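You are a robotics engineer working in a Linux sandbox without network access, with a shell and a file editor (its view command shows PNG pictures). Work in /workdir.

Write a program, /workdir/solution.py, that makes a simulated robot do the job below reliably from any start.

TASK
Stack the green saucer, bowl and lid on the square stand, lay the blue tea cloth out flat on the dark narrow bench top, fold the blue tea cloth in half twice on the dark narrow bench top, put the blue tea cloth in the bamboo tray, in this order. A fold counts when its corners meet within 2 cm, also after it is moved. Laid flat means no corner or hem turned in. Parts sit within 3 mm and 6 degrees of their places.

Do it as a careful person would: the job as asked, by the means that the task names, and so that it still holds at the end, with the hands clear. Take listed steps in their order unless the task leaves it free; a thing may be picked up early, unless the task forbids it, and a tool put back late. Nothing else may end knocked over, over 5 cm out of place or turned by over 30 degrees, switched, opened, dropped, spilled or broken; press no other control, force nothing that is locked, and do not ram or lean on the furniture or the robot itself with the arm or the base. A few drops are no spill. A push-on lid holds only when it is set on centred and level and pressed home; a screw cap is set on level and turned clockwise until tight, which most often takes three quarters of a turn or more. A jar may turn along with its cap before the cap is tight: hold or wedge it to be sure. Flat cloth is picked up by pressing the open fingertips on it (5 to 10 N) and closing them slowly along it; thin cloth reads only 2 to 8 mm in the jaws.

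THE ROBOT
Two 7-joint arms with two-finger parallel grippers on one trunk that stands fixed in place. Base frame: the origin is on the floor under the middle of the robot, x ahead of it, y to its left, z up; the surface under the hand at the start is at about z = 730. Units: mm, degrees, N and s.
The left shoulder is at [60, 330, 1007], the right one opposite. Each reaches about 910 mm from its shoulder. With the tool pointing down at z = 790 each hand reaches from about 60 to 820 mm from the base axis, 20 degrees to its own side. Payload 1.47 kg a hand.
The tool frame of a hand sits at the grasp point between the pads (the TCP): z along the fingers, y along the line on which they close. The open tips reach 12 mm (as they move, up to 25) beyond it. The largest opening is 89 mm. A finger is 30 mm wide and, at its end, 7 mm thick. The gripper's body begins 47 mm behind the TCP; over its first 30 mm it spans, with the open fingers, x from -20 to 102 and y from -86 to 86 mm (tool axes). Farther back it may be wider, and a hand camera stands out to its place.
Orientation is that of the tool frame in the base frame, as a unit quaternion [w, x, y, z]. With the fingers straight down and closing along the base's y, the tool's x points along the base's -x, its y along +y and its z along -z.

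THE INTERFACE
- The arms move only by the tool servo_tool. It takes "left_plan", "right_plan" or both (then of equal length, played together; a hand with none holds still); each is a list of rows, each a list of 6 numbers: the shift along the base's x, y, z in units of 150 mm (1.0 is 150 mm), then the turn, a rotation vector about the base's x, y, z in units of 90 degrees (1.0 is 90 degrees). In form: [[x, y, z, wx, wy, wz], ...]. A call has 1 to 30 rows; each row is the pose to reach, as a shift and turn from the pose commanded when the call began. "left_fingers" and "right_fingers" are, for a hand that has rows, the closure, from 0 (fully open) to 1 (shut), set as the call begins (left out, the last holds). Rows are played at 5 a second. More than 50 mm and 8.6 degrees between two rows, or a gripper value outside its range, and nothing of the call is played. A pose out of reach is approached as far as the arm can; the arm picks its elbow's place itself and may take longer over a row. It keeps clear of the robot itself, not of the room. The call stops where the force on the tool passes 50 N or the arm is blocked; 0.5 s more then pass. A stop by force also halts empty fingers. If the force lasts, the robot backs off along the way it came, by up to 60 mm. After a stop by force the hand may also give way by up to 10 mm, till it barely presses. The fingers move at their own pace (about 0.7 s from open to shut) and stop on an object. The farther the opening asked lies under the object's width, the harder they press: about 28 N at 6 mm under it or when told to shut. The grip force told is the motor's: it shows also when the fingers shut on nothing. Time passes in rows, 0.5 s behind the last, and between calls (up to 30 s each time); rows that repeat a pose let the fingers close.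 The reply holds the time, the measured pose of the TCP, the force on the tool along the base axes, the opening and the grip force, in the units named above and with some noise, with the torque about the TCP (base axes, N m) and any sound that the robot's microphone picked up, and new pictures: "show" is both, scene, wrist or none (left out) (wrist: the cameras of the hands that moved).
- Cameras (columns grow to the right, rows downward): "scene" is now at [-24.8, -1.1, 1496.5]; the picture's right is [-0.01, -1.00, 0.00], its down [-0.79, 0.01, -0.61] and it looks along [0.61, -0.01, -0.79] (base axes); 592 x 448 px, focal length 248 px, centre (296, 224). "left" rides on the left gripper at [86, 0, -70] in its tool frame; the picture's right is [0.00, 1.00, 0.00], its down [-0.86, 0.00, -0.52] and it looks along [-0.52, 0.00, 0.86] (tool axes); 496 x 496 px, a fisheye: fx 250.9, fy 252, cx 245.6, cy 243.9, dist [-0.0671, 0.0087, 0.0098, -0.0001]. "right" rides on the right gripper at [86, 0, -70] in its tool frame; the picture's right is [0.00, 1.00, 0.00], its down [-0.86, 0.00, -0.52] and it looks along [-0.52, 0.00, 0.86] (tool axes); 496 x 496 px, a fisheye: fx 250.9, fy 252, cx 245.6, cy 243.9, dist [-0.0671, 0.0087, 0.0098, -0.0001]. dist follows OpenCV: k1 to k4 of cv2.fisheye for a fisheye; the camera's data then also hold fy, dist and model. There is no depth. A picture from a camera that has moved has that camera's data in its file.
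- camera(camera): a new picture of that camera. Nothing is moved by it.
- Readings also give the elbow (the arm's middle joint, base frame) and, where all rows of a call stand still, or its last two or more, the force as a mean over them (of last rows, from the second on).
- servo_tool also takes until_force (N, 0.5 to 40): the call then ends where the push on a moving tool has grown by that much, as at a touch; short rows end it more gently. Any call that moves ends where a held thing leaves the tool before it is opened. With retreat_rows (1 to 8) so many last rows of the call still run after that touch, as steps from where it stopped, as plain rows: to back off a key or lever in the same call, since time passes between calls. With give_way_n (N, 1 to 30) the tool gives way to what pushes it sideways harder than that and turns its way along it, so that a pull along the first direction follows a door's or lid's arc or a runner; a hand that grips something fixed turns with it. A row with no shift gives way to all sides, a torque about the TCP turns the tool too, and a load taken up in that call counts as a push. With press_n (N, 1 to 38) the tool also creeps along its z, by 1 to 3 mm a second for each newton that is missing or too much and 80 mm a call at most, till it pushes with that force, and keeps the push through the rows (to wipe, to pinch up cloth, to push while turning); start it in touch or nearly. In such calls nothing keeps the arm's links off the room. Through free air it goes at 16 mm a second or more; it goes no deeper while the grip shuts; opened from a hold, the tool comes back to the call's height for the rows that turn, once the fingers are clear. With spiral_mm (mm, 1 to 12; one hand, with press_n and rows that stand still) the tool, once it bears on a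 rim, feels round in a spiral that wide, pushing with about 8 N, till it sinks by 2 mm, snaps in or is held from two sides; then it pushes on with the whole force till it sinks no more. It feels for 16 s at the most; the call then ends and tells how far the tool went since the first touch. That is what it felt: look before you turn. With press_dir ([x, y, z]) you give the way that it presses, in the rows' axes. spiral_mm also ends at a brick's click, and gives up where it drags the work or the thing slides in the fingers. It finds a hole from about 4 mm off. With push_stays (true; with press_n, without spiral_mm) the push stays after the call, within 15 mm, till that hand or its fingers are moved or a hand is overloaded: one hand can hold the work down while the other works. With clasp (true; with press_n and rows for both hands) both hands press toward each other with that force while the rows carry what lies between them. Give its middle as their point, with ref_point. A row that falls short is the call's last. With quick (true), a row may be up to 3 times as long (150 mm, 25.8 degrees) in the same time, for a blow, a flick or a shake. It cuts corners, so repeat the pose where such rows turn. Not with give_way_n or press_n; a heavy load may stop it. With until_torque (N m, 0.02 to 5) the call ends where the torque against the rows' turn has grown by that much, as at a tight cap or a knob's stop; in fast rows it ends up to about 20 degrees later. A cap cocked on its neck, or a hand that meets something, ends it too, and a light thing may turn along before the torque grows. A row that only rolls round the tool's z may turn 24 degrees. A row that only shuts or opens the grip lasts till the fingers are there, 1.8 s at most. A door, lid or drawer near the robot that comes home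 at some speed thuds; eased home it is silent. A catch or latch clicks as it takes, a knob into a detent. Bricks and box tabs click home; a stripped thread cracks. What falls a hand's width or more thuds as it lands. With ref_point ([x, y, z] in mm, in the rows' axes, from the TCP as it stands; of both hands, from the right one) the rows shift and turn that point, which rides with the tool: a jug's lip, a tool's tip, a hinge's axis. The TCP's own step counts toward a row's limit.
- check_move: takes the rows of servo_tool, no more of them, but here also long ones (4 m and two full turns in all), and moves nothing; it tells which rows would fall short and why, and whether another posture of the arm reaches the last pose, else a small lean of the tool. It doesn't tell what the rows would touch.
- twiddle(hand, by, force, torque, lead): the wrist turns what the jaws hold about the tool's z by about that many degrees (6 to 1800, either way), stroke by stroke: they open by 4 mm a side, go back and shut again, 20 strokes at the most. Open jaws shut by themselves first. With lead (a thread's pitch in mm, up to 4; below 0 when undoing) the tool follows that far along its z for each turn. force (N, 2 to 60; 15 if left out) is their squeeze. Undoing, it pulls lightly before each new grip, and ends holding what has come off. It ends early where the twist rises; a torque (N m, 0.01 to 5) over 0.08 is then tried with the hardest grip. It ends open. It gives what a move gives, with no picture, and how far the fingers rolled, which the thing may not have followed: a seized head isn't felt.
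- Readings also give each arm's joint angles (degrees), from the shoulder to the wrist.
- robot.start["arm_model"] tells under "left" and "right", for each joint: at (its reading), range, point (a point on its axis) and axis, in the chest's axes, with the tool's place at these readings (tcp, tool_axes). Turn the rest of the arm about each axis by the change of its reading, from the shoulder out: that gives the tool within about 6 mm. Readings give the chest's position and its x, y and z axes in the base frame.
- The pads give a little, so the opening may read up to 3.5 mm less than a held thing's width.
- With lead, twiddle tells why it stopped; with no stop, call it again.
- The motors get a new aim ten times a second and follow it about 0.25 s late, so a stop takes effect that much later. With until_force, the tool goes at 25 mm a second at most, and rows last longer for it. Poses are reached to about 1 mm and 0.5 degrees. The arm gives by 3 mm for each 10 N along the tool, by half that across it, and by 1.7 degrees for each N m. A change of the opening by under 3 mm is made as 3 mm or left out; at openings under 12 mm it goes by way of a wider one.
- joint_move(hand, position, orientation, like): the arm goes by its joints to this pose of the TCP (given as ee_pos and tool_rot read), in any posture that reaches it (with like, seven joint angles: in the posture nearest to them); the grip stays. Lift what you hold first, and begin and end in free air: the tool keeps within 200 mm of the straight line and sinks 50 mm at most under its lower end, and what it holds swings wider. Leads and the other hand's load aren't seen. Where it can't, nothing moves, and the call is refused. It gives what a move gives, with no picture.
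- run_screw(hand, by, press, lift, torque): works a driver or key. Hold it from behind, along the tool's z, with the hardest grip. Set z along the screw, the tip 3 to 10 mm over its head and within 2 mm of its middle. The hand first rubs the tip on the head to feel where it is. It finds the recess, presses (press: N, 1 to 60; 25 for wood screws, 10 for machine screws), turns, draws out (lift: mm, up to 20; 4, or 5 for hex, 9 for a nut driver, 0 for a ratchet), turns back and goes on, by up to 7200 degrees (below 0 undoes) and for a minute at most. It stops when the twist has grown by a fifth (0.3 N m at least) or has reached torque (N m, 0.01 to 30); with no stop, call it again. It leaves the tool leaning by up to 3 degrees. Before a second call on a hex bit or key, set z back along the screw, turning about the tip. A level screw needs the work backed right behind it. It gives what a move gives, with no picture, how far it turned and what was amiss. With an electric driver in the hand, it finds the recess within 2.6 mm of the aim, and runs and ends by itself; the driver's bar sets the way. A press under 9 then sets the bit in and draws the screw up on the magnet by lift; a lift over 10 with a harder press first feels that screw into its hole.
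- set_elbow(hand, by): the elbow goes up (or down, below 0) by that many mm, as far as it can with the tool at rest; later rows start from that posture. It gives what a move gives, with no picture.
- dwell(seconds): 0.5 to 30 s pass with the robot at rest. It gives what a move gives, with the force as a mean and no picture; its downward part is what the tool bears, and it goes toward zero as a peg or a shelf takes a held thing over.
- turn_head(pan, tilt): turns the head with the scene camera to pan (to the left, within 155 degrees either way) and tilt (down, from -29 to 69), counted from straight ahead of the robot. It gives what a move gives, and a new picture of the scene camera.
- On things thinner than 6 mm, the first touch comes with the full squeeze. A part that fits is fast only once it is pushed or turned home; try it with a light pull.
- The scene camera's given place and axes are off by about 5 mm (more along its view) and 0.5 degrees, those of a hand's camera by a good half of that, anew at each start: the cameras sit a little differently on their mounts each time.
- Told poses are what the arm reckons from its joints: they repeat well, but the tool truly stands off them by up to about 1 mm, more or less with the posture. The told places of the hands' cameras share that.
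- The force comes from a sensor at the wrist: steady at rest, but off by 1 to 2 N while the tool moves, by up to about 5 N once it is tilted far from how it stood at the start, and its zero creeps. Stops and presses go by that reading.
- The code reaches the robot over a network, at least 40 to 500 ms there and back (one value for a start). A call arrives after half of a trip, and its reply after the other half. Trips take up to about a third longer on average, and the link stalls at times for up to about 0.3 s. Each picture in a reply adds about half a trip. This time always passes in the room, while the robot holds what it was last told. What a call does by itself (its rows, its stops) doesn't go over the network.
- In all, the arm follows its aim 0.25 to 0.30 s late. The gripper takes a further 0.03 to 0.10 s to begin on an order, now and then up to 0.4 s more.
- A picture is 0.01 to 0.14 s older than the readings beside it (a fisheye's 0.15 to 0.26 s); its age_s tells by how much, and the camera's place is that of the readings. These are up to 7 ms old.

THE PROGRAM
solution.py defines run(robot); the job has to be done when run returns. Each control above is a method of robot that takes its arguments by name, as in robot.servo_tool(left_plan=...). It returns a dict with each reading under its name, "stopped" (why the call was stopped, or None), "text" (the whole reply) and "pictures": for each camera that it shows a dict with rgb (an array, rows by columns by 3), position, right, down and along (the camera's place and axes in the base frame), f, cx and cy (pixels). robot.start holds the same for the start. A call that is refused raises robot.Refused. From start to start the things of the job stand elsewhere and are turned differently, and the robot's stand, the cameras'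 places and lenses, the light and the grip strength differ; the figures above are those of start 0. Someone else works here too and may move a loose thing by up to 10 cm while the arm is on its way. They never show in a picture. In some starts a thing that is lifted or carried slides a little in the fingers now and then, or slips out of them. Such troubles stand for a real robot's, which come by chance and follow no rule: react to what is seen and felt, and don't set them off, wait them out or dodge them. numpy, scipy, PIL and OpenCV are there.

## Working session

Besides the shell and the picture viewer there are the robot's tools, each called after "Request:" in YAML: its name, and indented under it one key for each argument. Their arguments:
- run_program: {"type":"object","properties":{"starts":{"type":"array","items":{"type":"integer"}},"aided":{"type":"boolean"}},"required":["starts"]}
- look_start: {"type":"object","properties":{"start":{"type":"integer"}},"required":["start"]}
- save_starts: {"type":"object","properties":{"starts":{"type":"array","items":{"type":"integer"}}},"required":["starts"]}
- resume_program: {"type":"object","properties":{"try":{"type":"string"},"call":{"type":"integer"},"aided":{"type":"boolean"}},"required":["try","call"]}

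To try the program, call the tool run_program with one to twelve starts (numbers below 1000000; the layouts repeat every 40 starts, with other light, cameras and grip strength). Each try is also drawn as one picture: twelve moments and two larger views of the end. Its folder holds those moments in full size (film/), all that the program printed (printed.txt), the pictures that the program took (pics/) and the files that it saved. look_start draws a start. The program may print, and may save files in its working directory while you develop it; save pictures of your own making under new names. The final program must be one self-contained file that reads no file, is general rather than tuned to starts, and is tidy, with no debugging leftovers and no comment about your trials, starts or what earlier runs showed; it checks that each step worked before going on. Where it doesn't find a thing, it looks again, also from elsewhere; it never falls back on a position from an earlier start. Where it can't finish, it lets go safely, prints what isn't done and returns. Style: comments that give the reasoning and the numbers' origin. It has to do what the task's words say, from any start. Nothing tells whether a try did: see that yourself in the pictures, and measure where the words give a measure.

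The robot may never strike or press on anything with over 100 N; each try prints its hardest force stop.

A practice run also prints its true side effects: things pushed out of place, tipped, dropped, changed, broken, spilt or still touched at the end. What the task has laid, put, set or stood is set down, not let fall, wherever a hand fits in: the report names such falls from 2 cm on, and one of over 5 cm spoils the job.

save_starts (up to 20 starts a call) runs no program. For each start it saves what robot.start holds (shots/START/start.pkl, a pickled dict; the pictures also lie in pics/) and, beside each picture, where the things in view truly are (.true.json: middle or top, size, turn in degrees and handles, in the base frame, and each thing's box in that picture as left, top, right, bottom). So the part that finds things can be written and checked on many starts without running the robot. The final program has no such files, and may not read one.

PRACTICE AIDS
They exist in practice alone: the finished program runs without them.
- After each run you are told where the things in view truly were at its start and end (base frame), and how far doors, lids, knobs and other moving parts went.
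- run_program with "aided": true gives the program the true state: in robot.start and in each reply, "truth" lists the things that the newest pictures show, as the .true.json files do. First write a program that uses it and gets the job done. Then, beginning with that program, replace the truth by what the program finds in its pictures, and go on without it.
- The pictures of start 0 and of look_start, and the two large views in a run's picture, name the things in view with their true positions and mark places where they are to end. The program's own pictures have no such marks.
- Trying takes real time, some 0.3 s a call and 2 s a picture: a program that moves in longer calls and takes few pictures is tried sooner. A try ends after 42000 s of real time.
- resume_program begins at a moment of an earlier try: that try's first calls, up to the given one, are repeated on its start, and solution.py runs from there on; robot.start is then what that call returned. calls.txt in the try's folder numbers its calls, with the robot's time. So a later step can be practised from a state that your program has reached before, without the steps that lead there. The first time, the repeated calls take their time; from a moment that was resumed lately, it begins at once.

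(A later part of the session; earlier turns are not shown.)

View /workdir/v/a.png

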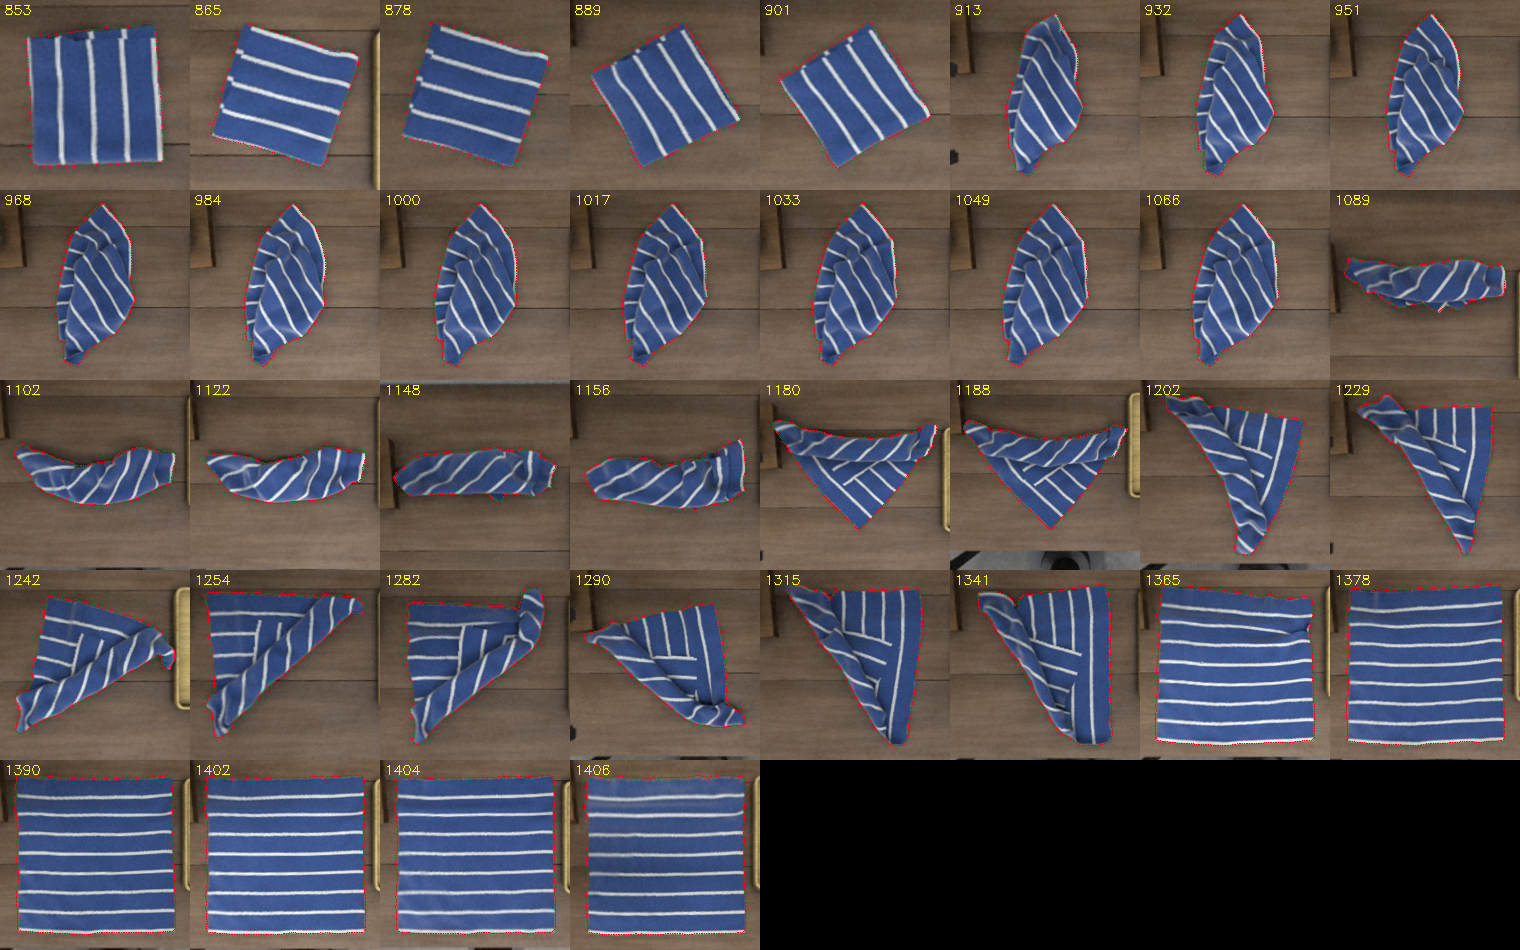

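```bash
cd /workdir && ls && wc -l src/*.py && cat mkfinal.sh && cat ed.py
```

```text
__pycache__
cand_087.py
cc.py
cv.py
dev
dl.sh
ed.py
f2.py
f3.py
fallback_083.py
fe.py
fe.txt
ft.py
hg.py
hv.py
kin.py
ks.txt
last.sh
lay.py
lg.py
ll.py
lp.py
ls1.py
lv.py
mk.sh
mkfinal.sh
mont.py
mv.py
mv2.py
ov.py
pe.pkl
pe.py
pe2.py
pe3.py
pics
pr.sh
pv.py
rc.py
runs
rv.py
sc.pkl
sc.py
shots
show.py
sm.py
sm.sh
solution.py
src
src_old1
src_old2
src_old3
src_old4
src_old5
src_old6
src_old7
src_old8
src_old9
start0
t10.py
t11.py
t12.py
t13.py
t14.py
t15.py
t16.py
t17.py
t18.py
t19.py
t2.py
t3.py
t4.py
t5.py
t6.py
t7.py
t8.py
t9.py
tab.py
tv.py
ur.py
uv.py
v
   237 src/a_core.py
   122 src/b_view.py
   148 src/c_find.py
   179 src/d_cloth.py
   146 src/e_bench.py
   259 src/f_stack.py
   177 src/g_hands.py
   331 src/h_spread.py
   222 src/i_fold.py
    70 src/j_job.py
    96 src/z_log.py
  1987 total
#!/bin/bash
cat src/[a-y]_*.py | grep -v '# DEV$' > solution.py
python3 -m py_compile solution.py && ! grep -n 'dprint\|dev_\|DEV' solution.py; wc -l solution.py; awk 'length>125' solution.py | wc -l
def sub(f,a,b,n=1):
    f='src/'+f if not f.startswith(('src/','dev/')) else f
    s=open(f).read(); assert s.count(a)>=1,(f,a); open(f,'w').write(s.replace(a,b) if n==0 else s.replace(a,b,n))
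```

```bash
cd /workdir && cat src/d_cloth.py
```

```text
# ---------------------------------------------------------------- finding the cloth

FULL = 280.0            # the cloth's side when it is quite smooth
CLOTH = 270.0           # and with the crinkles that it has from lying in a heap
HALF = FULL / 2
FLAT = CLOTH + 8        # the outline in a picture takes in the cloth's thickness and some blur
PITCH = CLOTH / 8       # of the white stripes; the first runs along one edge, so the opposite edge is plain


def line_through(points):
    """A line as a point and a direction."""
    return points.mean(0), np.linalg.svd(points - points.mean(0), full_matrices=False)[2][0]


def crossing(a, b):
    return a[0] + a[1] * np.linalg.lstsq(np.column_stack([a[1], -b[1]]), b[0] - a[0], rcond=None)[0][0]


class Corner(NamedTuple):
    """A tip of the cloth's outline."""
    place: np.ndarray
    sides: np.ndarray   # directions of the two sides, away from the tip: onward round the outline, and back
    arc: float          # how far round the outline it lies
    likeness: float     # to a real corner, from 0 to 1; a fold can make a tip too
    crossed: int        # the side on which the stripes end
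    striped: bool       # whether a stripe runs along the other side


class Cloth:
    """The cloth's outline, anticlockwise at 1 mm steps, as one picture shows it at height z."""

    def __init__(self, view, outline, z, whole):
        self.view, self.outline, self.z, self.whole = view, outline, z, whole
        self.middle = (outline.min(0) + outline.max(0)) / 2
        self.corners, self.dent = self.four_sides()
        near_right, far_right, far_left, near_left = self.corners
        self.depths = norm(np.array([far_left - near_left, far_right - near_right]))
        self.widths = norm(np.array([near_left - near_right, far_left - far_right]))
        self.diagonals = norm(self.corners[:2] - self.corners[2:])
        self.yaw = bearing(far_left + far_right - near_left - near_right)

    def four_sides(self):
        """The four-sided figure that fits the outline, anticlockwise from its near right corner; and the
        farthest that it is from the outline, which a corner or a piece of hem turned in makes large."""
        centre, _, yaw = cv2.minAreaRect(self.outline.astype(np.float32))
        axes = unit(wrap(yaw, 90) + np.array([0, 90])).T
        own = (self.outline - centre) @ axes.T
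        own /= np.abs(own).max(0)
        lines = []
        for axis, way in ((0, -1), (1, -1), (0, 1), (1, 1)):
            run = self.outline[(way * own[:, axis] > np.abs(own[:, 1 - axis])) & (np.abs(own[:, 1 - axis]) < 0.8)]
            if len(run) < 20:
                return centre + 50 * unit(np.arange(225, 585, 90)).T, np.inf
            lines.append(line_through(run))
        corners = np.array([crossing(lines[i], lines[(i + 1) % 4]) for i in range(4)])
        border = np.linspace(corners, np.roll(corners, 1, 0), 30).reshape(-1, 1, 2)
        return corners, norm(border - self.outline).min(1).max()

    def cuts(self):
        """How far the outline falls short of each corner."""
        return norm(self.corners[:, None] - self.outline).min(1)

    def measures(self, depth, width, within, dent):
        """Whether it is a rectangle of this size along x and y."""
        return (self.whole and self.dent < dent and np.ptp(self.diagonals) < 2.5 * within
                and np.abs([self.depths - depth, self.widths - width]).max() < within)

    def flaws(self):
        """All the millimetres by which it differs from a flat square."""
        return np.abs([self.depths - FLAT, self.widths - FLAT]).sum() + np.ptp(self.diagonals) + self.dent

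    def lies_open(self):
        """Whether it is about flat, but for a pleat along y."""
        return self.dent < 18 and np.abs(self.widths - FLAT).max() < 16 and abs(self.yaw) < 20 and self.depths.min() > 170

    def is_flat(self, dent=9.5):
        """A crease dents the outline by up to 9 mm; a corner or a hem can't be turned in by so little."""
        return self.measures(FLAT, FLAT, 8, dent)

    def is_halved(self):
        """Whether it is a neat strip, along y or along x. What overhangs the front edge is not in the outline."""
        across, along = sorted((self.depths, self.widths), key=np.mean)
        return (self.whole and self.dent < 14 and np.ptp(self.diagonals) < 25 and np.abs(along - FULL + 10).max() < 26
                and abs(across.mean() - HALF - 3) < 9 and np.ptp(across) < 20)

    def is_packet(self):
        """Whether it is still folded twice, though it may overhang the front edge."""
        return self.measures(HALF - 8, HALF + 4, within=24, dent=14)

    def is_quartered(self, within=10):
        """Whether it is a neat packet. A fold that is out by 2 cm makes it 1 cm longer."""
        return self.measures(HALF + 1, HALF + 1, within, dent=within) and not self.stripes_cross()

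    def stripes_cross(self):
        """Whether some stripes run across the others, as on a corner that has flapped back within the outline."""
        def between(a, b):
            return np.linspace(a, b, 141)[14:-14]   # near the rim, the hems of the lower layers show

        near_right, far_right, far_left, near_left = self.corners
        points = at_height(between(between(near_right, far_right), between(near_left, far_left)), self.z)
        slopes = np.reshape(np.gradient(self.view.sample(self.view.rgb[..., 1], points)), (2, -1))
        along, across = np.linalg.eigvalsh(np.cov(slopes))
        return along > 0.05 * across    # grain and slight waves make up to 0.03

    def inside(self, xy):
        """How far a point lies inside the outline."""
        return cv2.pointPolygonTest(self.outline.astype(np.float32), tuple(map(float, xy)), True)

    def shows_in(self, view):
        """Whether another picture has the cloth where this one has it."""
        along = np.gradient(self.outline, axis=0)
        inward = along[:, ::-1] * [-1, 1]
        agree = []
        for way in (1, -1):
            points = at_height(self.outline + 12 * way * inward, self.z)
            points = points[view.sees(points)]
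            agree += list((view.sample(view.warm, points) < 0.12) == (way > 0))
        return len(agree) < 40 or np.mean(agree) > 0.8

    def tips(self):
        """The outline's tips, each compared with the stripes of a real corner."""
        count = len(self.outline)
        onward, back = (np.roll(self.outline, shift, 0) - self.outline for shift in (-16, 16))
        angle = np.degrees(np.angle((back @ [1, 1j]) / (onward @ [1, 1j]))) % 360
        sharpest = (angle == ndimage.minimum_filter1d(angle, 33, mode="wrap")) & (angle < 150)
        tips = []
        for i in np.flatnonzero(sharpest):
            lines = [line_through(self.outline[(i + way * np.arange(4, 28)) % count]) for way in (1, -1)]
            sides = np.array([side * np.sign(side @ (point - self.outline[i])) for point, side in lines])
            opening = np.degrees(np.arccos(np.clip(sides[0] @ sides[1], -1, 1)))
            if 35 < opening < 140:
                place = crossing(*lines)
                likeness, crossed, striped = max((self.likeness(place, sides, crossed, striped), crossed, striped)
                                                 for crossed in (0, 1) for striped in (False, True))
                squareness = np.exp(-((opening - 90) / 40) ** 2 - (norm(place - self.outline[i]) / 12) ** 2)
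                # A corner that is curled or doubled hides its stripes, but makes a sharper tip than most folds do.
                sharpness = np.interp(opening, (55, 80), (0.4, 0))
                tips.append(Corner(place, sides, i, max(likeness * squareness, sharpness), crossed, striped))
        return tips

    def likeness(self, place, sides, crossed, striped):
        """Correlation of the pattern near a tip with one kind of corner, allowing for some crumpling."""
        u, v = np.meshgrid(np.arange(3.0, 48), np.arange(3.0, 26, 2))
        best = -1.0
        for skew in np.arange(-0.3, 0.31, 0.15):
            points = place + (u + skew * v * u / PITCH)[..., None] * sides[crossed] + v[..., None] * sides[1 - crossed]
            # In green the bench is as dark as the blue, so only a stripe is bright.
            white = self.view.sample(self.view.rgb[..., 1], at_height(points, self.z))
            for second in np.arange(-6, 4.1, 2) + (PITCH + 2.5 if striped else PITCH - 2.5):
                pattern = np.exp(-((u - second) / 4) ** 2) + striped * np.exp(-((u - 2.5) / 4) ** 2)
                best = max(best, np.corrcoef(white.ravel(), pattern.ravel())[0, 1])
        return best


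def find_cloth(view, wall, z=BENCH_Z + 1):
    """The largest blue patch with its white stripes, or None."""
    points, free = bench_points(view, wall, z, 1.0)
    warm, light = view.sample(view.warm, points), view.sample(view.light, points)
    blue = free & (warm < -0.12) & (view.sample(view.blue, points) > 0.1)
    brown = free & (warm > 0.18)
    if not (blue.any() and brown.any()):
        return None
    near_blue = ndimage.binary_dilation(blue, iterations=7)
    white = free & near_blue & (warm < 0.5 * np.median(warm[brown])) & (light > np.median(light[brown]) - 0.3)
    mask = ndimage.binary_opening(ndimage.binary_closing(blue | white, iterations=2), iterations=2)
    contours = cv2.findContours(mask.astype(np.uint8), cv2.RETR_EXTERNAL, cv2.CHAIN_APPROX_NONE)[0]
    cells = max(contours, key=cv2.contourArea, default=np.zeros((1, 1, 2), np.int32))
    if cv2.contourArea(cells) < 3000:
        return None
    rim = points[cells[:, 0, 1], cells[:, 0, 0]]
    whole = all(view.sees(rim + [*(5 * unit(angle)), 0]).all() for angle in (0, 90, 180, 270))
    rim = ndimage.gaussian_filter1d(rim[:, :2], 1.5, axis=0, mode="wrap")
    if cv2.contourArea(rim.astype(np.float32), oriented=True) < 0:
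        rim = rim[::-1]
    arc = np.cumsum(norm(rim - np.roll(rim, 1, 0)))
    steps = np.arange(arc[0], arc[-1])
    return Cloth(view, np.stack([np.interp(steps, arc, column) for column in rim.T], -1), z, whole)
```

```bash
cd /workdir && cat src/h_spread.py
```

```text
# ---------------------------------------------------------------- laying the cloth flat

class Grip(NamedTuple):
    """Where to pinch a corner, and the direction in which the hem to be held up leaves it."""
    place: np.ndarray
    hem: float


class Spreader:
    """Holds the cloth up by two neighbouring corners, draws it onto the bench over the front edge and smooths it.

    The edge straightens the hem that hangs free. If a grip was not at a real
    corner, the cloth still ends more open than it was, and the next round does better.
    """

    ALONG = 17.0        # from the corner to the pinch along the hem: half a finger's width
    FLAP = 50.0         # from the hem to the pinch: long enough to be laid out and then pressed on
    MARGIN = 12.0       # from the bench's front edge to the flat cloth
    SPAN = CLOTH - 2 * ALONG - 3
    AWKWARD = 30.0      # the most that a pair of pinches may be, as plan() counts it

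    def __init__(self, hands):
        self.hands, self.bench, self.arms = hands, hands.bench, hands.arms
        self.tried = []     # tips that have been pinched; if a place comes up again, that try led nowhere
        self.slides = 0     # pulls and turns since the cloth was last laid
        self.held = []      # bearings, as they lie now, of the sides by which it has been laid

    def grip_at(self, cloth, corner, side, inset, opening):
        hem = corner.sides[side]
        inward = hem[::-1] * ([-1, 1] if side == 0 else [1, -1])
        along = self.ALONG + 2 + inset * max(corner.sides[0] @ corner.sides[1], 0)
        # Where a fold cuts the corner off, go on along the hem till both fingertips are on the cloth.
        places = corner.place + (along + np.arange(0, 45, 5))[:, None] * hem + (inset + 2) * inward
        return Grip(max(places, key=lambda place: min(4, *(cloth.inside(place + way * opening / 2 * inward) for way in (-1, 1)))),
                    bearing(hem))

    def pairs(self, cloth):
        """Pairs of tips, the likeliest to be neighbouring corners first: their worth, the tips and the hem's length."""
        tips, pairs = cloth.tips(), []
        for a, b in product(tips, tips):
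            span, arc = norm(a.place - b.place), (b.arc - a.arc) % len(cloth.outline)
            if 115 < span < FULL + 25 and arc < len(cloth.outline) / 2 + 30:
                # The stripes cross the hem between a striped and a plain corner, and run along that between like ones.
                real = (min(a.likeness, b.likeness) > 0.55
                        and (a.crossed == 0, b.crossed == 1) == (a.striped != b.striped,) * 2)
                worth = a.likeness + b.likeness + 0.3 * real + 0.3 * np.exp(-((arc - CLOTH) / 70) ** 2) + span / 1000
                # The far side is the handiest. But a hem that is turned in only falls out if it hangs free, so the
                # sides take turns; the near one has to wait till it has come round.
                side = bearing(b.place - a.place)
                turns = sum(abs(wrap(side - other)) < 45 for other in self.held + [-90] * bool(self.held))
                worth += 0.25 * unit(side)[1] - 0.75 * turns - 0.3 * min(self.stale(a), self.stale(b))
                pairs.append((worth, a, b, CLOTH if real else min(arc + 5, CLOTH)))
        return sorted(pairs, key=lambda pair: -pair[0])

    def stale(self, tip):
        return sum(norm(tip.place - place) < 10 for place in self.tried)

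    def options(self, hand, grip, opening):
        """The best few ways to take a grip: their worth, the pose, and the yaw at which the hem then runs along y."""
        end = (self.bench.edge + CLOTH - self.FLAP, np.mean(self.hands.lane()) + SIDE[hand] * self.SPAN / 2)
        turn = wrap(-90 * SIDE[hand] - grip.hem)
        found = []
        for square_on in (90 * SIDE[hand] - turn, 270 * SIDE[hand] - turn):
            for yaw in square_on + np.array([0, -10, 10, -20, 20]):
                for lean in (0, -6, 6, -11, 11, -16, 16):   # for reach, or to keep the wrists apart
                    p = within_reach(hand, pose(grip.place, BENCH_Z, yaw, lean * unit(yaw)))
                    room = min(self.hands.room(hand, p, opening),
                               self.bench.room(hand, pose(end, BENCH_Z + 20, yaw + turn), PINCH_OPENING))
                    # A pinch gathers nothing if one fingertip is 5 mm higher than the other.
                    uneven = opening * np.radians(p[4:] @ unit(yaw + 90))
                    worth = (3 * min(room - 8, 0) + 10 * min(room - 4, 0) - 2 * uneven ** 2 - norm(p[4:]) ** 2 / 30
                             - abs(yaw - square_on) / 4)
                    found.append((worth, p, yaw + turn))
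        return sorted(found, key=lambda option: -option[0])[:22]

    def plan(self, cloth, a, b, inset, opening):
        """The best way to take two tips: how awkward it is, the poses, and the yaws at which the hem runs along y."""
        best, gaps = (np.inf, None, None), dict.fromkeys(HANDS, PINCH_OPENING)
        if unit(bearing(b.place - a.place))[1] < -0.5:
            return best     # on the near side the arms would have to cross
        for left, right in product(self.options("left", self.grip_at(cloth, b, 1, inset, opening), opening),
                                   self.options("right", self.grip_at(cloth, a, 0, inset, opening), opening)):
            worths, poses, yaws = (dict(zip(HANDS, column)) for column in zip(left, right))
            awkward = -sum(worths.values())
            if awkward < best[0]:
                # The robot blocks its arms at some 40 mm from each other. On the way down they are still in the open.
                over = {hand: within_reach(hand, raised(p, 120)) for hand, p in poses.items()}
                awkward += 2 * max(42 - apart(poses, gaps), 32 - apart(over, gaps), 0)
                if opening and awkward < min(best[0], self.AWKWARD):
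                    awkward += 3 * max(28 - min(apart(stop, dict.fromkeys(HANDS, 0)) for stop in self.swing(poses, yaws)), 0)
                best = min(best, (awkward, poses, yaws), key=lambda plan: plan[0])
        return best

    def middle(self):
        """The place where both hands have the most room and reach."""
        return np.array([self.bench.edge + 145, np.mean(self.hands.lane())])

    def fetch(self, cloth, turn=0.0):
        """Slide the whole cloth to the middle, and turn it on the way."""
        hands, goal = self.hands, self.middle()
        inner = cloth.outline.mean(0)
        hand = min(HANDS, key=lambda hand: norm(inner - SHOULDER[hand]))
        lean = lean_to_reach(hand, inner)
        yaw = self.bench.best_yaw(hand, lambda yaw: [pose(inner, BENCH_Z, yaw, lean), pose(goal, BENCH_Z, yaw + turn, lean)],
                                  90 * SIDE[hand], gap=55)
        dprint('  fetch', (goal - cloth.middle).round(), round(turn))  # DEV
        self.bench.park(OTHER[hand])
        hands.touch({hand: pose(inner, BENCH_Z + 8, yaw, lean)}, 55, 4)
        hands.slide({hand: goal - cloth.middle}, 4, {hand: turn})
        hands.expected = goal
        self.held = [side + turn for side in self.held]

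    def pull_apart(self, poses, yaws, length):
        """Press on two tips and draw the hem between them straight, along x or y. That makes room for two pinches."""
        across, centre = (poses["left"] - poses["right"])[:2], (poses["left"] + poses["right"])[:2] / 2
        heading = 90 * round(bearing(across) % 360 / 90) % 360
        along, outward = unit(heading), unit(heading - 90)
        # Neither tip may move toward the rest of the cloth: pushed, it would buckle.
        out = min((centre - self.middle()) @ outward + abs(across @ outward) / 2 + 5, 125)
        centre = self.middle() + out * outward + [15 * abs(along[0]), 0]
        dprint('  pull', *(p[[0, 1, 3]].round() for p in poses.values()), 'to %.0f' % length)  # DEV
        self.hands.touch(poses, 0, 4)
        self.hands.slide({hand: centre + SIDE[hand] * (length / 2 - self.ALONG - 2) * along - p[:2] for hand, p in poses.items()},
                         4, {hand: yaws[hand] + heading - 90 - p[3] for hand, p in poses.items()}, step=6)

    def swing(self, start, yaws):
        """Poses that lift two pinched corners till the cloth hangs free, swing them into line with y and stretch the hem."""
        across, middle = (start["left"] - start["right"])[:2], (start["left"] + start["right"])[:2] / 2
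        span, above = min(norm(across), self.SPAN), (min(middle[0], self.bench.edge + 150), np.mean(self.hands.lane()))

        def line(share, span=span, leaning=1):
            heading = bearing(across) + share * wrap(90 - bearing(across))
            centre = middle + share * (above - middle)
            # Swinging on the way up keeps the nearer hand from rising into the other's forearm.
            z = BENCH_Z + CLOTH - np.interp(share, (0, 0.3, 0.65, 1), (200, 100, 30, 0))
            return {hand: within_reach(hand, pose(
                centre + SIDE[hand] * span / 2 * unit(heading), z, p[3] + share * (yaws[hand] - p[3]),
                leaning * p[4:] @ unit(bearing(across)) * unit(heading))) for hand, p in start.items()}

        return [line(share) for share in np.linspace(0, 1, 7)] + [line(1, self.SPAN, 0)]

    def hold_up(self, yaws):
        *stops, taut = self.swing(dict(self.arms.at), yaws)
        self.hands.move({hand: [stop[hand] for stop in stops] for hand in HANDS}, step=25, hold=1)
        # Points that are nearer to each other than two corners come taut sooner.
        self.arms.move({hand: [taut[hand]] for hand in HANDS}, step=2.5, until_force=3)
        dev_state('taut')  # DEV
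        self.hands.check_held(HANDS)

    def lay(self):
        """Lay the flap beyond the pinches on the front of the bench, and draw the rest up over the edge by it."""
        hands, edge = self.hands, self.bench.edge

        def shifts(to):
            return {hand: (edge + to - self.arms.at[hand][0], 0) for hand in HANDS}

        hands.follow([(-15, CLOTH, 0)], step=25, hold=3)
        hands.follow([(-15, 110, 0)], step=20)
        # Leaning and backing off as the flap comes down lays it out ahead. Only near the edge does enough hang to
        # take up the slack. Where the robot's body is in the way, the hands lean less or stay farther in.
        for x, lean in ((3, 20), (3, 15), (18, 20), (3, 10), (18, 15), (18, 10), (3, 5), (18, 5), (30, 0)):
            stops = [(x + 37, self.FLAP + 12, lean), (x + 33, self.FLAP - 4, lean), (x, 11, lean)]
            if self.arms.reaches(hands.ways(stops + [(x - 5, 11, lean + 1)])):
                break
        dprint('   x %d lean %d' % (x, lean))  # DEV
        hands.follow(stops[:1], step=20)
        hands.follow(stops[1:] + [(45, 11, lean), (50, 7, 0)], step=5, hold=1)
        hands.press(HANDS, 5)
        # The jaws stay shut till more lies on the bench than hangs. Opened under pressure, they undo their own pleats.
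        hands.slide(shifts(125), 5, push_stays=True)
        self.arms.stay(HANDS, 5, gap=48, press_n=5)
        dev_state('opened')  # DEV
        hands.slide(shifts(CLOTH - self.FLAP + 30), 3)
        hands.expected = np.array([edge + HALF + 10, np.mean(hands.lane())])

    def smooth(self, cloth):
        """Draw out a pleat by the far hem. The rest of the cloth's weight holds against it."""
        ahead, left = unit(cloth.yaw), unit(cloth.yaw + 90)
        inward = max(self.bench.edge + self.MARGIN + 5 - cloth.corners[:, 0].min(), 0)
        poses, shifts = {}, {}
        for hand, corner, depth in zip(HANDS, cloth.corners[[2, 1]], cloth.depths):
            offsets = cloth.outline - corner
            hem = offsets[(np.abs(offsets @ left + SIDE[hand] * 24) < 10) & (offsets @ ahead > -40)]
            place = corner - SIDE[hand] * 24 * left + ((np.median(hem @ ahead) if len(hem) else 0) - 17) * ahead
            shifts[hand] = (max(FLAT - depth + 4, 0) + inward) * ahead + 1.5 * SIDE[hand] * left
            poses[hand] = pose(place, BENCH_Z, LAYING_YAW[hand] + cloth.yaw, lean_to_reach(hand, place + shifts[hand]))
        self.hands.touch(poses, 0, 3, cloth)
        self.hands.slide(shifts, 3)
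        self.hands.expected = cloth.middle + np.mean(list(shifts.values()), axis=0) / 2

    def press_diagonal(self, cloth, insets):
        """Press on two opposite corners, {index: how far in}. Returns each hand's corner and the way out over it."""
        corners = dict(zip(HANDS, sorted(insets, key=lambda i: -cloth.corners[i][1])))
        ways = {hand: unit(bearing(cloth.corners[i] - cloth.corners[i - 2])) for hand, i in corners.items()}
        self.hands.touch({hand: pose(cloth.corners[i] - insets[i] * ways[hand], BENCH_Z, LAYING_YAW[hand],
                                     lean_to_reach(hand, cloth.corners[i])) for hand, i in corners.items()}, 0, 4, cloth)
        return corners, ways

    def square_up(self, cloth):
        """Stretch the shorter diagonal: that takes out wrinkles, and a cloth that lies skewed doesn't fold true."""
        first = np.argmin(cloth.diagonals)
        ways = self.press_diagonal(cloth, {first: 35, first + 2: 35})[1]
        # It springs back by about 3 mm at each end.
        pull = max(np.ptp(cloth.diagonals), FULL * np.sqrt(2) - 2 - cloth.diagonals[first]) / 2 + 3
        self.hands.slide({hand: pull * ways[hand] for hand in HANDS}, 4, step=1.5)

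    def corner_heights(self, cloth):
        """How far the corners stand up, from their shift between two views. In one view they may well look flat."""
        bench, tips, places = self.bench, [], []
        farthest = min(cloth.middle[0] + 120, bench.wall - 140, 660)    # beyond that the hand would have to lean
        for x in (farthest, farthest - 230):
            view = bench.look("left", (x, cloth.middle[1]), 950, LAYING_YAW["left"])
            outline = (find_cloth(view, bench.wall) or cloth).outline
            tips.append(outline[(outline @ unit(cloth.yaw + np.arange(225, 585, 90))).argmax(0)])
            places.append(view.place)
        return norm(tips[0] - tips[1]) * (places[0][2] - BENCH_Z) / norm(places[0] - places[1])

    def stroke(self, cloth, corner):
        """Stroke a corner that stands up or lies back outward and press it down, while the other hand holds the cloth."""
        corners, ways = self.press_diagonal(cloth, {corner: 65, (corner + 2) % 4: 35})
        hand = min(corners, key=lambda hand: corners[hand] != corner)
        skimming = raised(self.arms.at[hand], 4)
        self.hands.move({hand: [skimming, skimming + [*(52 * ways[hand]), 0, 0, 0, 0]]}, step=6)
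        self.hands.press([hand], 5)
        self.hands.withdraw(HANDS)

    def relay(self, cloth):
        """Do the next thing toward laying the cloth anew by its likeliest corners. Returns whether it was laid."""
        if cloth.dent > 30:     # a heap has no sides
            self.held = []
        pairs = self.pairs(cloth)[:5]
        dprint('pairs', ' '.join('%.2f(%.1f %.1f %.0f/%.0f)' % (w, a.likeness, b.likeness, norm(a.place - b.place), L) for w, a, b, L in pairs))  # DEV
        for worth, a, b, length in pairs:
            if worth < pairs[0][0] - 0.35 and self.slides < 3:
                break
            if self.slides < 3 and norm(a.place - b.place) < length - 18:
                awkward, poses, yaws = self.plan(cloth, a, b, 16, 0)
                if awkward < 1.5 * self.AWKWARD:
                    self.slides += 1
                    return self.pull_apart(poses, yaws, length)
            awkward, poses, yaws = self.plan(cloth, a, b, self.FLAP, PINCH_OPENING)
            dprint('   awkward %.0f' % awkward)  # DEV
            if awkward < self.AWKWARD:
                dprint('  take', *(p[[0, 1, 3, 4, 5]].round() for p in poses.values()))  # DEV
                self.tried += [a.place, b.place]
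                self.slides = 0
                self.hands.pinch(poses)
                self.hold_up(yaws)
                self.lay()
                self.held = [side + 90 - bearing(b.place - a.place) for side in self.held] + [90]
                return True
        if pairs and self.slides < 3:
            # The best pair can't be taken as it lies: turn it to the far side.
            self.slides += 1
            _, a, b, _ = pairs[0]
            return self.fetch(cloth, wrap(90 - bearing(b.place - a.place)))
        return self.shake_out(cloth)

    def shake_out(self, cloth):
        """Where two hands find no hold, lift the cloth by one tip and let it down again: that shows other corners."""
        options = [(tip.likeness + worth / 30 - 0.3 * self.stale(tip), tip.place, hand, p)
                   for tip in cloth.tips() for side in (0, 1) for hand in HANDS
                   for worth, p, _ in self.options(hand, self.grip_at(cloth, tip, side, 35, PINCH_OPENING), PINCH_OPENING)[:1]]
        if not options:
            return self.fetch(cloth)
        _, place, hand, p = max(options, key=lambda option: option[0])
        self.tried.append(place)
        self.slides = 0
        dprint('  shake', hand, p[[0, 1, 3]].round())  # DEV
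        self.bench.park(OTHER[hand])
        self.hands.pinch({hand: p})
        self.hands.trail(hand)
        return True

    def take_out(self, cloth):
        """Lift the cloth out of the tray by its top layer, near the corner where the hems end."""
        place = self.bench.tray.place[:2] + np.clip(cloth.middle + 30 - self.bench.tray.place[:2], -45, 45)
        self.bench.park("left")
        self.hands.pinch({"right": within_reach("right", pose(place, BENCH_Z + 10, -135))})
        self.hands.trail("right")

    def improve(self, cloth, idle):
        """Do the next thing for a cloth that lies open, but for a pleat, wrinkles or a bent corner.

        `idle` counts the rounds that have brought nothing. Returns whether there was nothing to do."""
        right, left = self.hands.lane()
        if cloth.corners[:, 1].min() < right - 5 or cloth.corners[:, 1].max() > left + 5:
            self.fetch(cloth, -cloth.yaw)
        elif cloth.depths.min() < FLAT - 12 or cloth.corners[:, 0].min() < self.bench.edge + self.MARGIN:
            self.smooth(cloth)
        elif not cloth.is_flat() and idle % 2 and cloth.cuts().max() > 9:
            dprint('  dog-ear')  # DEV
            self.stroke(cloth, cloth.cuts().argmax())
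        elif not cloth.is_flat() or idle < 2 and np.ptp(cloth.diagonals) > 4.5:
            self.square_up(cloth)
        else:
            heights = self.corner_heights(cloth)
            dprint('   heights', heights.round())  # DEV
            # A creased tip springs back to some 12 mm however it is pressed; 5 mm more is the measurement's error.
            if heights.max() < 17:
                return True
            self.stroke(cloth, heights.argmax())
        return False

    def spread(self):
        """Returns the cloth once it is seen to lie flat and square."""
        least, idle = np.inf, 0
        lays = 0  # DEV
        for _ in range(80):
            cloth = self.hands.see("left")
            idle, least = 0 if cloth.flaws() < least - 4 else idle + 1, min(least, cloth.flaws())
            try:
                if outside(cloth.middle, self.bench.tray, TRAY_WIDTH) < 0:
                    self.take_out(cloth)
                elif np.abs(cloth.middle - self.middle()).max() > 60:
                    self.fetch(cloth, -cloth.yaw * cloth.lies_open())
                elif cloth.lies_open() and idle < (4 if cloth.is_flat(dent=16) else 2):
                    if self.improve(cloth, idle):
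                        return cloth
                elif self.relay(cloth):
                    least = np.inf
                    lays += 1  # DEV
                    if lays > MAXLAYS: raise Failed('dev bound')  # DEV
            except Disturbed as trouble:
                print(f"Spreading the cloth: {trouble}; looking again.")
                dprint('  !!', trouble)  # DEV
                self.hands.let_go()
                self.bench.locate_tray()
        raise Failed("the cloth could not be laid flat")
```

```bash
cd /workdir && cat src/i_fold.py src/j_job.py
```

```text
# ---------------------------------------------------------------- folding and putting away

def pad_pose(xy, z, gap, toward, lean, yaw):
    """The pose that has the edge of the lower pad at a place and height, the fingers leaning toward a bearing."""
    reach, rise = gap / 2 * unit(lean) + short_by(gap) * unit(lean - 90)
    return pose(xy + reach * unit(toward), BENCH_Z + z + rise, toward + yaw, lean * unit(toward))


class Folder:
    """Folds the flat cloth twice and puts it in the tray.

    A pinched pleat shifts two layers against each other, so once the cloth is
    doubled, it is only slid whole or taken by its faces.
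    """

    HAND = "right"      # for what one hand does: the tray is on its side
    NEAREST_END = 188.0  # x: the robot keeps a finger 180 mm out from its own stand, and the finger has to pass the end

    def __init__(self, hands):
        self.hands, self.bench, self.arms = hands, hands.bench, hands.arms
        self.to_turn = 0        # degrees by which the folded cloth has still to be turned

    def persist(self, cloth, z, act, can_act, done):
        """Act on the cloth and look at it again, till it is seen to be done."""
        for _ in range(9):
            try:
                act(cloth)
            except Disturbed as trouble:
                print(f"Folding the cloth: {trouble}; looking again.")
                dprint('  !!', trouble)  # DEV
                self.hands.let_go()
            cloth = self.hands.see(self.HAND, BENCH_Z + z)
            if done(cloth):
                return cloth
            if not can_act(cloth):
                break
        raise Spoilt

    def first_fold(self, flat):
        return self.persist(flat, 2, self.halve, Cloth.is_flat, Cloth.is_halved)

    def second_fold(self, strip):
        return self.persist(strip, 3, self.quarter, Cloth.is_halved, Cloth.is_quartered)

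    def store(self, packet):
        return self.persist(packet, 6, self.bring_to_tray, Cloth.is_packet, self.in_tray)

    def halve(self, cloth):
        """Lift the cloth by the middles of two sides, so that its own weight brings the halves together."""
        hands = self.hands
        near_right, far_right, far_left, near_left = cloth.corners
        ends = {"left": (near_left + far_left) / 2, "right": (near_right + far_right) / 2}
        across = bearing(ends["left"] - ends["right"])
        poses = {hand: within_reach(hand, pose(end - SIDE[hand] * 20 * unit(across), BENCH_Z, LAYING_YAW[hand] + across - 90))
                 for hand, end in ends.items()}
        span, lane = norm((poses["left"] - poses["right"])[:2]), np.mean(hands.lane())
        hands.pinch(poses, cloth)
        hands.move({hand: [raised(self.arms.at[hand], 100),
                           within_reach(hand, pose((cloth.middle[0] - 30, lane + SIDE[hand] * (span / 2 - 1)),
                                                   BENCH_Z + HALF + 30, LAYING_YAW[hand]))] for hand in HANDS}, step=20, hold=1)
        dev_state('up')  # DEV
        hands.check_held(HANDS)
        # Draw the hanging halves over the front edge, and let go with the fingers trailing so that the fold lies down.
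        hands.follow([(-10, 165, 0)], step=20, hold=2)
        hands.follow([(-10, 87, 0), (50, 53, 0), (110, 30, -17), (172, 13, -35)], step=20, hold=1)
        dev_state('drawn')  # DEV
        self.arms.stay(HANDS, 3, gap=27)
        hands.follow([(200, 48, -35), (170, 130, 0)], step=30)
        hands.expected = np.array([self.bench.edge + 115, lane])

    def shove(self, cloth, middle, to, by=0):
        """Bring a folded cloth's middle to a place under two pressing fingertips, square to the bench and turned so much."""
        lean = max((lean_to_reach(self.HAND, xy) for xy in (middle, to)), key=norm)
        self.hands.touch({self.HAND: pose(middle, BENCH_Z + 4, cloth.yaw - (180 if by else 270), lean)}, 70, 5, cloth)
        self.to_turn = 0
        # In a turn the cloth lags behind the fingers by about a twelfth.
        self.hands.slide({self.HAND: to - middle}, 5, {self.HAND: 1.08 * (by - cloth.yaw)})
        self.hands.expected = np.asarray(to)

    def overhang(self, cloth, length, wanted):
        """How far a folded cloth reaches over the front edge, if it lies as wanted. Else shoves it there and returns None."""
        edge = find_edge(cloth.view, self.bench.edge)
        x = max(edge - wanted, self.NEAREST_END) + length / 2
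        middle = cloth.corners[1:3].mean(0) - length / 2 * unit(cloth.yaw)
        dprint('   over %.1f yaw %.1f' % (edge + length / 2 - middle[0], cloth.yaw))  # DEV
        right, left = self.hands.lane()
        if self.to_turn:
            self.shove(cloth, cloth.corners.mean(0), (x, (right + left) / 2 - 10), self.to_turn)
        elif abs(middle[0] - x) > 2.5 or abs(cloth.yaw) > 3:
            self.shove(cloth, middle, (x, np.clip(middle[1], right + 90, left - 120)))
        else:
            return edge + length / 2 - middle[0]
        return None

    def take_end(self, cloth, length, overhang, aside=0):
        """Take the overhanging end by its faces, so far to the right of its middle.

        Returns the hand's pose as a function of the way from that end, its lean, and how deep the end is in the jaws."""
        hand, hands, arms, ahead, wide = self.HAND, self.hands, self.arms, cloth.yaw, 86
        near = cloth.corners[1:3].mean(0) - length * unit(ahead) + aside * unit(ahead - 90)

        def at(along, z, lean, gap=0):
            return within_reach(hand, pad_pose(near + along * unit(ahead), z, gap, ahead, lean, -90))

        # Work near the robot's body takes the shoulder far round, so begin with the arm untwisted.
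        self.bench.park(hand)
        if self.bench.travel(hand, at(-15, 60, 10, wide), z=820, gap=wide):
            raise Disturbed("the hand did not get to the front edge")
        # The lean brings one pad below the bench's top while the other is still above it. Near the robot's body
        # there is only room to lean less, to go less deep and to pass the end more closely.
        for lean, below, clear in ((28, -22, 8), (24, -22, 8), *((21, -18, clear) for clear in (8, 6.5, 5, 3.5))):
            slope, closing = np.tan(np.radians(lean)), 17 - lean / 2
            stops = [(-clear - 15, 60, lean - 5), (-clear, 10, lean - 5), (-clear, -4, lean - 5),
                     (-3 - below * slope, below, lean)]
            if arms.reaches({hand: [at(along - 1, z, tilt + 0.5, wide) for along, z, tilt in stops]
                             + [at(overhang, closing, lean + 1)]}, step=8):
                break
        else:  # DEV
            dprint('   no way down')  # DEV
        over, *down = (at(*stop, wide) for stop in stops)
        hands.move({hand: [over]}, hold=1)
        if not cloth.shows_in(self.bench.picture(hand)):
            raise Disturbed("the cloth was moved")
        arms.go(hand, *down, step=8, hold=1)
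        arms.go(hand, at(overhang + 2, below, lean, wide), step=3, until_force=3)
        under = min((arms.measured(hand) - at(0, 0, lean, wide))[:2] @ unit(ahead) - 1, overhang)
        hands.move({hand: [at(along, z, lean, wide) for along, z in ((under, below), (under + 2, 2), (overhang + 8, closing))]},
                   step=6, hold=1)
        dev_state('up%.0f' % under, 'lean %d clear %.1f' % (lean, clear))  # DEV
        # The jaws are quicker than the arm: closed in one go, the lower pad would push the end over.
        for gap in np.linspace(wide, 14, 6)[1:]:
            arms.go(hand, at(overhang + 8, closing, lean, gap), gap=gap, hold=1)
        arms.stay([hand], 2, gap=0)
        dev_state('shut')  # DEV
        hands.tighten([hand], 10)
        return at, lean, -below / unit(lean)[0]

    def quarter(self, strip):
        """Lay the strip along x with its near end over the front edge; once it lies so, carry that end to the other."""
        hand, hands = self.HAND, self.hands
        # A left turn brings its open side from the front to the right.
        self.to_turn = 90 * (strip.widths.mean() > strip.depths.mean())
        # Both layers have to overhang by some 10 mm for a pad to get under; at 25 mm the open end droops.
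        overhang = self.overhang(strip, FULL, 16)
        if overhang is None:
            return
        # The loose corners flap sooner than the folded side, so hold it nearer to them.
        at, lean, depth = self.take_end(strip, FULL, overhang, aside=20)
        # What is in the jaws lies down beyond the fingertips, and slides on by 2 mm as it falls.
        # A way down steeper than 45 degrees would roll the fold too far.
        last = FULL - depth - 2
        hands.move({hand: [at(40, 55, 0.8 * lean), at(last - 70, 55, 0), at(last, 11, -10)]}, step=11, hold=1)
        dev_state('over', 'moved end %.1f lean %s' % (at(last, 0, 0)[0], self.arms.at[hand][4:]))  # DEV
        self.arms.stay([hand], 3, gap=40)
        hands.withdraw([hand])
        hands.expected = strip.corners[1:3].mean(0) - HALF / 2 * unit(strip.yaw)
        self.to_turn = 90       # that brings the first fold to the front, and the corners to the outside of the bend

    def in_tray(self, packet):
        self.bench.locate_tray()
        dprint('   out of tray %.0f' % outside(packet.outline, self.bench.tray, TRAY_INSIDE).max())  # DEV
        if outside(packet.outline, self.bench.tray, TRAY_INSIDE).max() > 1:
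            return False
        # The fingers leave a dent in the fold, and a layer that has slid shows in the outline by its whole shift.
        if not packet.is_quartered(within=13):
            raise Spoilt
        return True

    def trailing(self, xy, z, heading=-90, lean=35, gap=0):
        """The pose that draws the packet toward a heading, the fingers pointing back at it."""
        return within_reach(self.HAND, pad_pose(np.asarray(xy, float), z, gap, heading + 180, lean, -270))

    def trail_in(self):
        """Draw the hanging packet onto the bench, round a bend and over the tray's rim. Returns where the fingers end.

        Let down on the flat top, a corner that flares may be turned under; the front edge brushes it back."""
        edge, tray, (rim, left) = self.bench.edge, self.bench.tray.place[:2], self.hands.lane()
        y, last = min(rim + 220, left - 105), tray - [0, 45]      # its middle trails 45 mm behind
        # It hangs down by 120 mm, and its layers flare by up to 25.
        way = [self.trailing((edge + x, y), z, 0, lean) for x, z, lean in ((-35, 165, 15), (-35, 80, 15), (30, 50, 25), (90, 42, 25))]
        # It follows like a trailer whose axle is 108 mm behind the grip. The axle's bend is wider than half the
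        # packet, so that the inner side is drawn too and not pushed.
        bend = 110
        for heading in np.arange(0, -91, -10):
            axle = (tray[0] - bend, y - bend) + bend * unit(heading + 90)
            way.append(self.trailing(axle + 108 * unit(heading), 42, heading, 25))
        way += [self.trailing(last + [0, 50], 28), self.trailing(last, 16)]
        self.hands.move({self.HAND: way[:1]}, step=15, hold=2)
        dev_state('edge')  # DEV
        self.hands.move({self.HAND: way[1:]}, step=12, hold=1)
        dev_state('in')  # DEV
        return last

    def bring_to_tray(self, packet):
        """Take the packet by its first fold and trail it into the tray.

        Held there, neither fold can roll, and the dragging draws all four layers straight."""
        hand, hands, bench = self.HAND, self.hands, self.bench
        if outside(packet.middle, bench.tray, TRAY_INSIDE) < 0:
            return self.shove(packet, packet.corners.mean(0), bench.tray.place[:2])
        overhang = self.overhang(packet, HALF, 20)
        if overhang is None:
            return
        at, lean, _ = self.take_end(packet, HALF, overhang)
        hands.move({hand: [at(50, 90, lean), at(100, 160, 10)]}, step=15)
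        dev_state('hang')  # DEV
        for _ in range(3):
            hands.check_held([hand])
            last = self.trail_in()
            if shows_tray(bench.picture(hand), bench.tray):
                break
            print("The tray is no longer where it was; looking for it.")
            dprint('  !! tray moved')  # DEV
            hands.move({hand: [self.trailing(last + [0, 30], 70), self.trailing(last + [0, 90], 170, lean=10)]}, step=15)
            bench.locate_tray()
        else:
            raise Disturbed("the tray keeps moving")
        hands.move({hand: [self.trailing(last, 16, gap=24)]}, gap=24, hold=2)
        hands.move({hand: [self.trailing(last - [0, 30], 40, gap=24), self.trailing(last, 130, lean=0, gap=24)]}, step=15)
        hands.expected = bench.tray.place[:2]


# ---------------------------------------------------------------- the job

class Job:
    """The steps in their order, and which of them are still to do."""

    STEPS = ("stack the tea set", "lay the cloth flat", "fold the cloth twice", "put the cloth in the tray")
    LANE = 298.0    # the cloth's side, and what it may lie off the middle or askew

    def __init__(self, robot):
        self.bench = Bench(robot)
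        self.stacker, self.hands = Stacker(self.bench), ClothHands(self.bench)
        self.left_to_do = list(self.STEPS)
        self.stand_was = None   # where the stand has to be put back

    def stack(self):
        self.bench.survey()
        for part in PARTS:
            self.stacker.stack(part)
        self.left_to_do = list(self.STEPS[1:])

    def make_room(self):
        missing = self.LANE - np.ptp(self.hands.lane())
        if missing > 0:
            if self.stand_was is None:
                self.stand_was = self.bench.stand.place[:2]
            self.bench.park("right")
            self.stacker.make_room(missing + 20)

    def do_cloth(self):
        for _ in range(4):
            self.left_to_do = list(self.STEPS[1:])
            self.make_room()
            folder = Folder(self.hands)
            try:
                flat = Spreader(self.hands).spread()
                self.left_to_do.pop(0)
                packet = folder.second_fold(folder.first_fold(flat))
                self.left_to_do.pop(0)
                self.bench.locate_tray()
                folder.store(packet)
                self.left_to_do.pop(0)
                return
            except Spoilt:
                print("The folds are not neat; laying the cloth flat again.")
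                dprint('  !! SPOILT')  # DEV
        raise Failed("the cloth's folds did not come out neat")

    def clear_up(self):
        """Put the stand back if it was in the way, see that the stack has held, and take the hands off the bench."""
        self.bench.park("right")
        if self.STEPS[0] not in self.left_to_do:
            self.stacker.locate_stand()
            if self.stand_was is not None and not self.stacker.push_stand(self.stand_was):
                self.left_to_do.append("put the stand back")
            if not self.stacker.centred(PARTS[-1], within=4):
                self.left_to_do.insert(0, self.STEPS[0])
        self.bench.park("left")


def run(robot):
    job = Job(robot)
    for steps in ((job.stack, job.do_cloth), (job.hands.let_go, job.clear_up)):
        try:
            for step in steps:
                step()
        except (Failed, robot.Refused) as trouble:
            print(f"Stopping: {trouble}.")
    print("Not done: " + "; ".join(job.left_to_do) + "." if job.left_to_do else "The job is done.")
```

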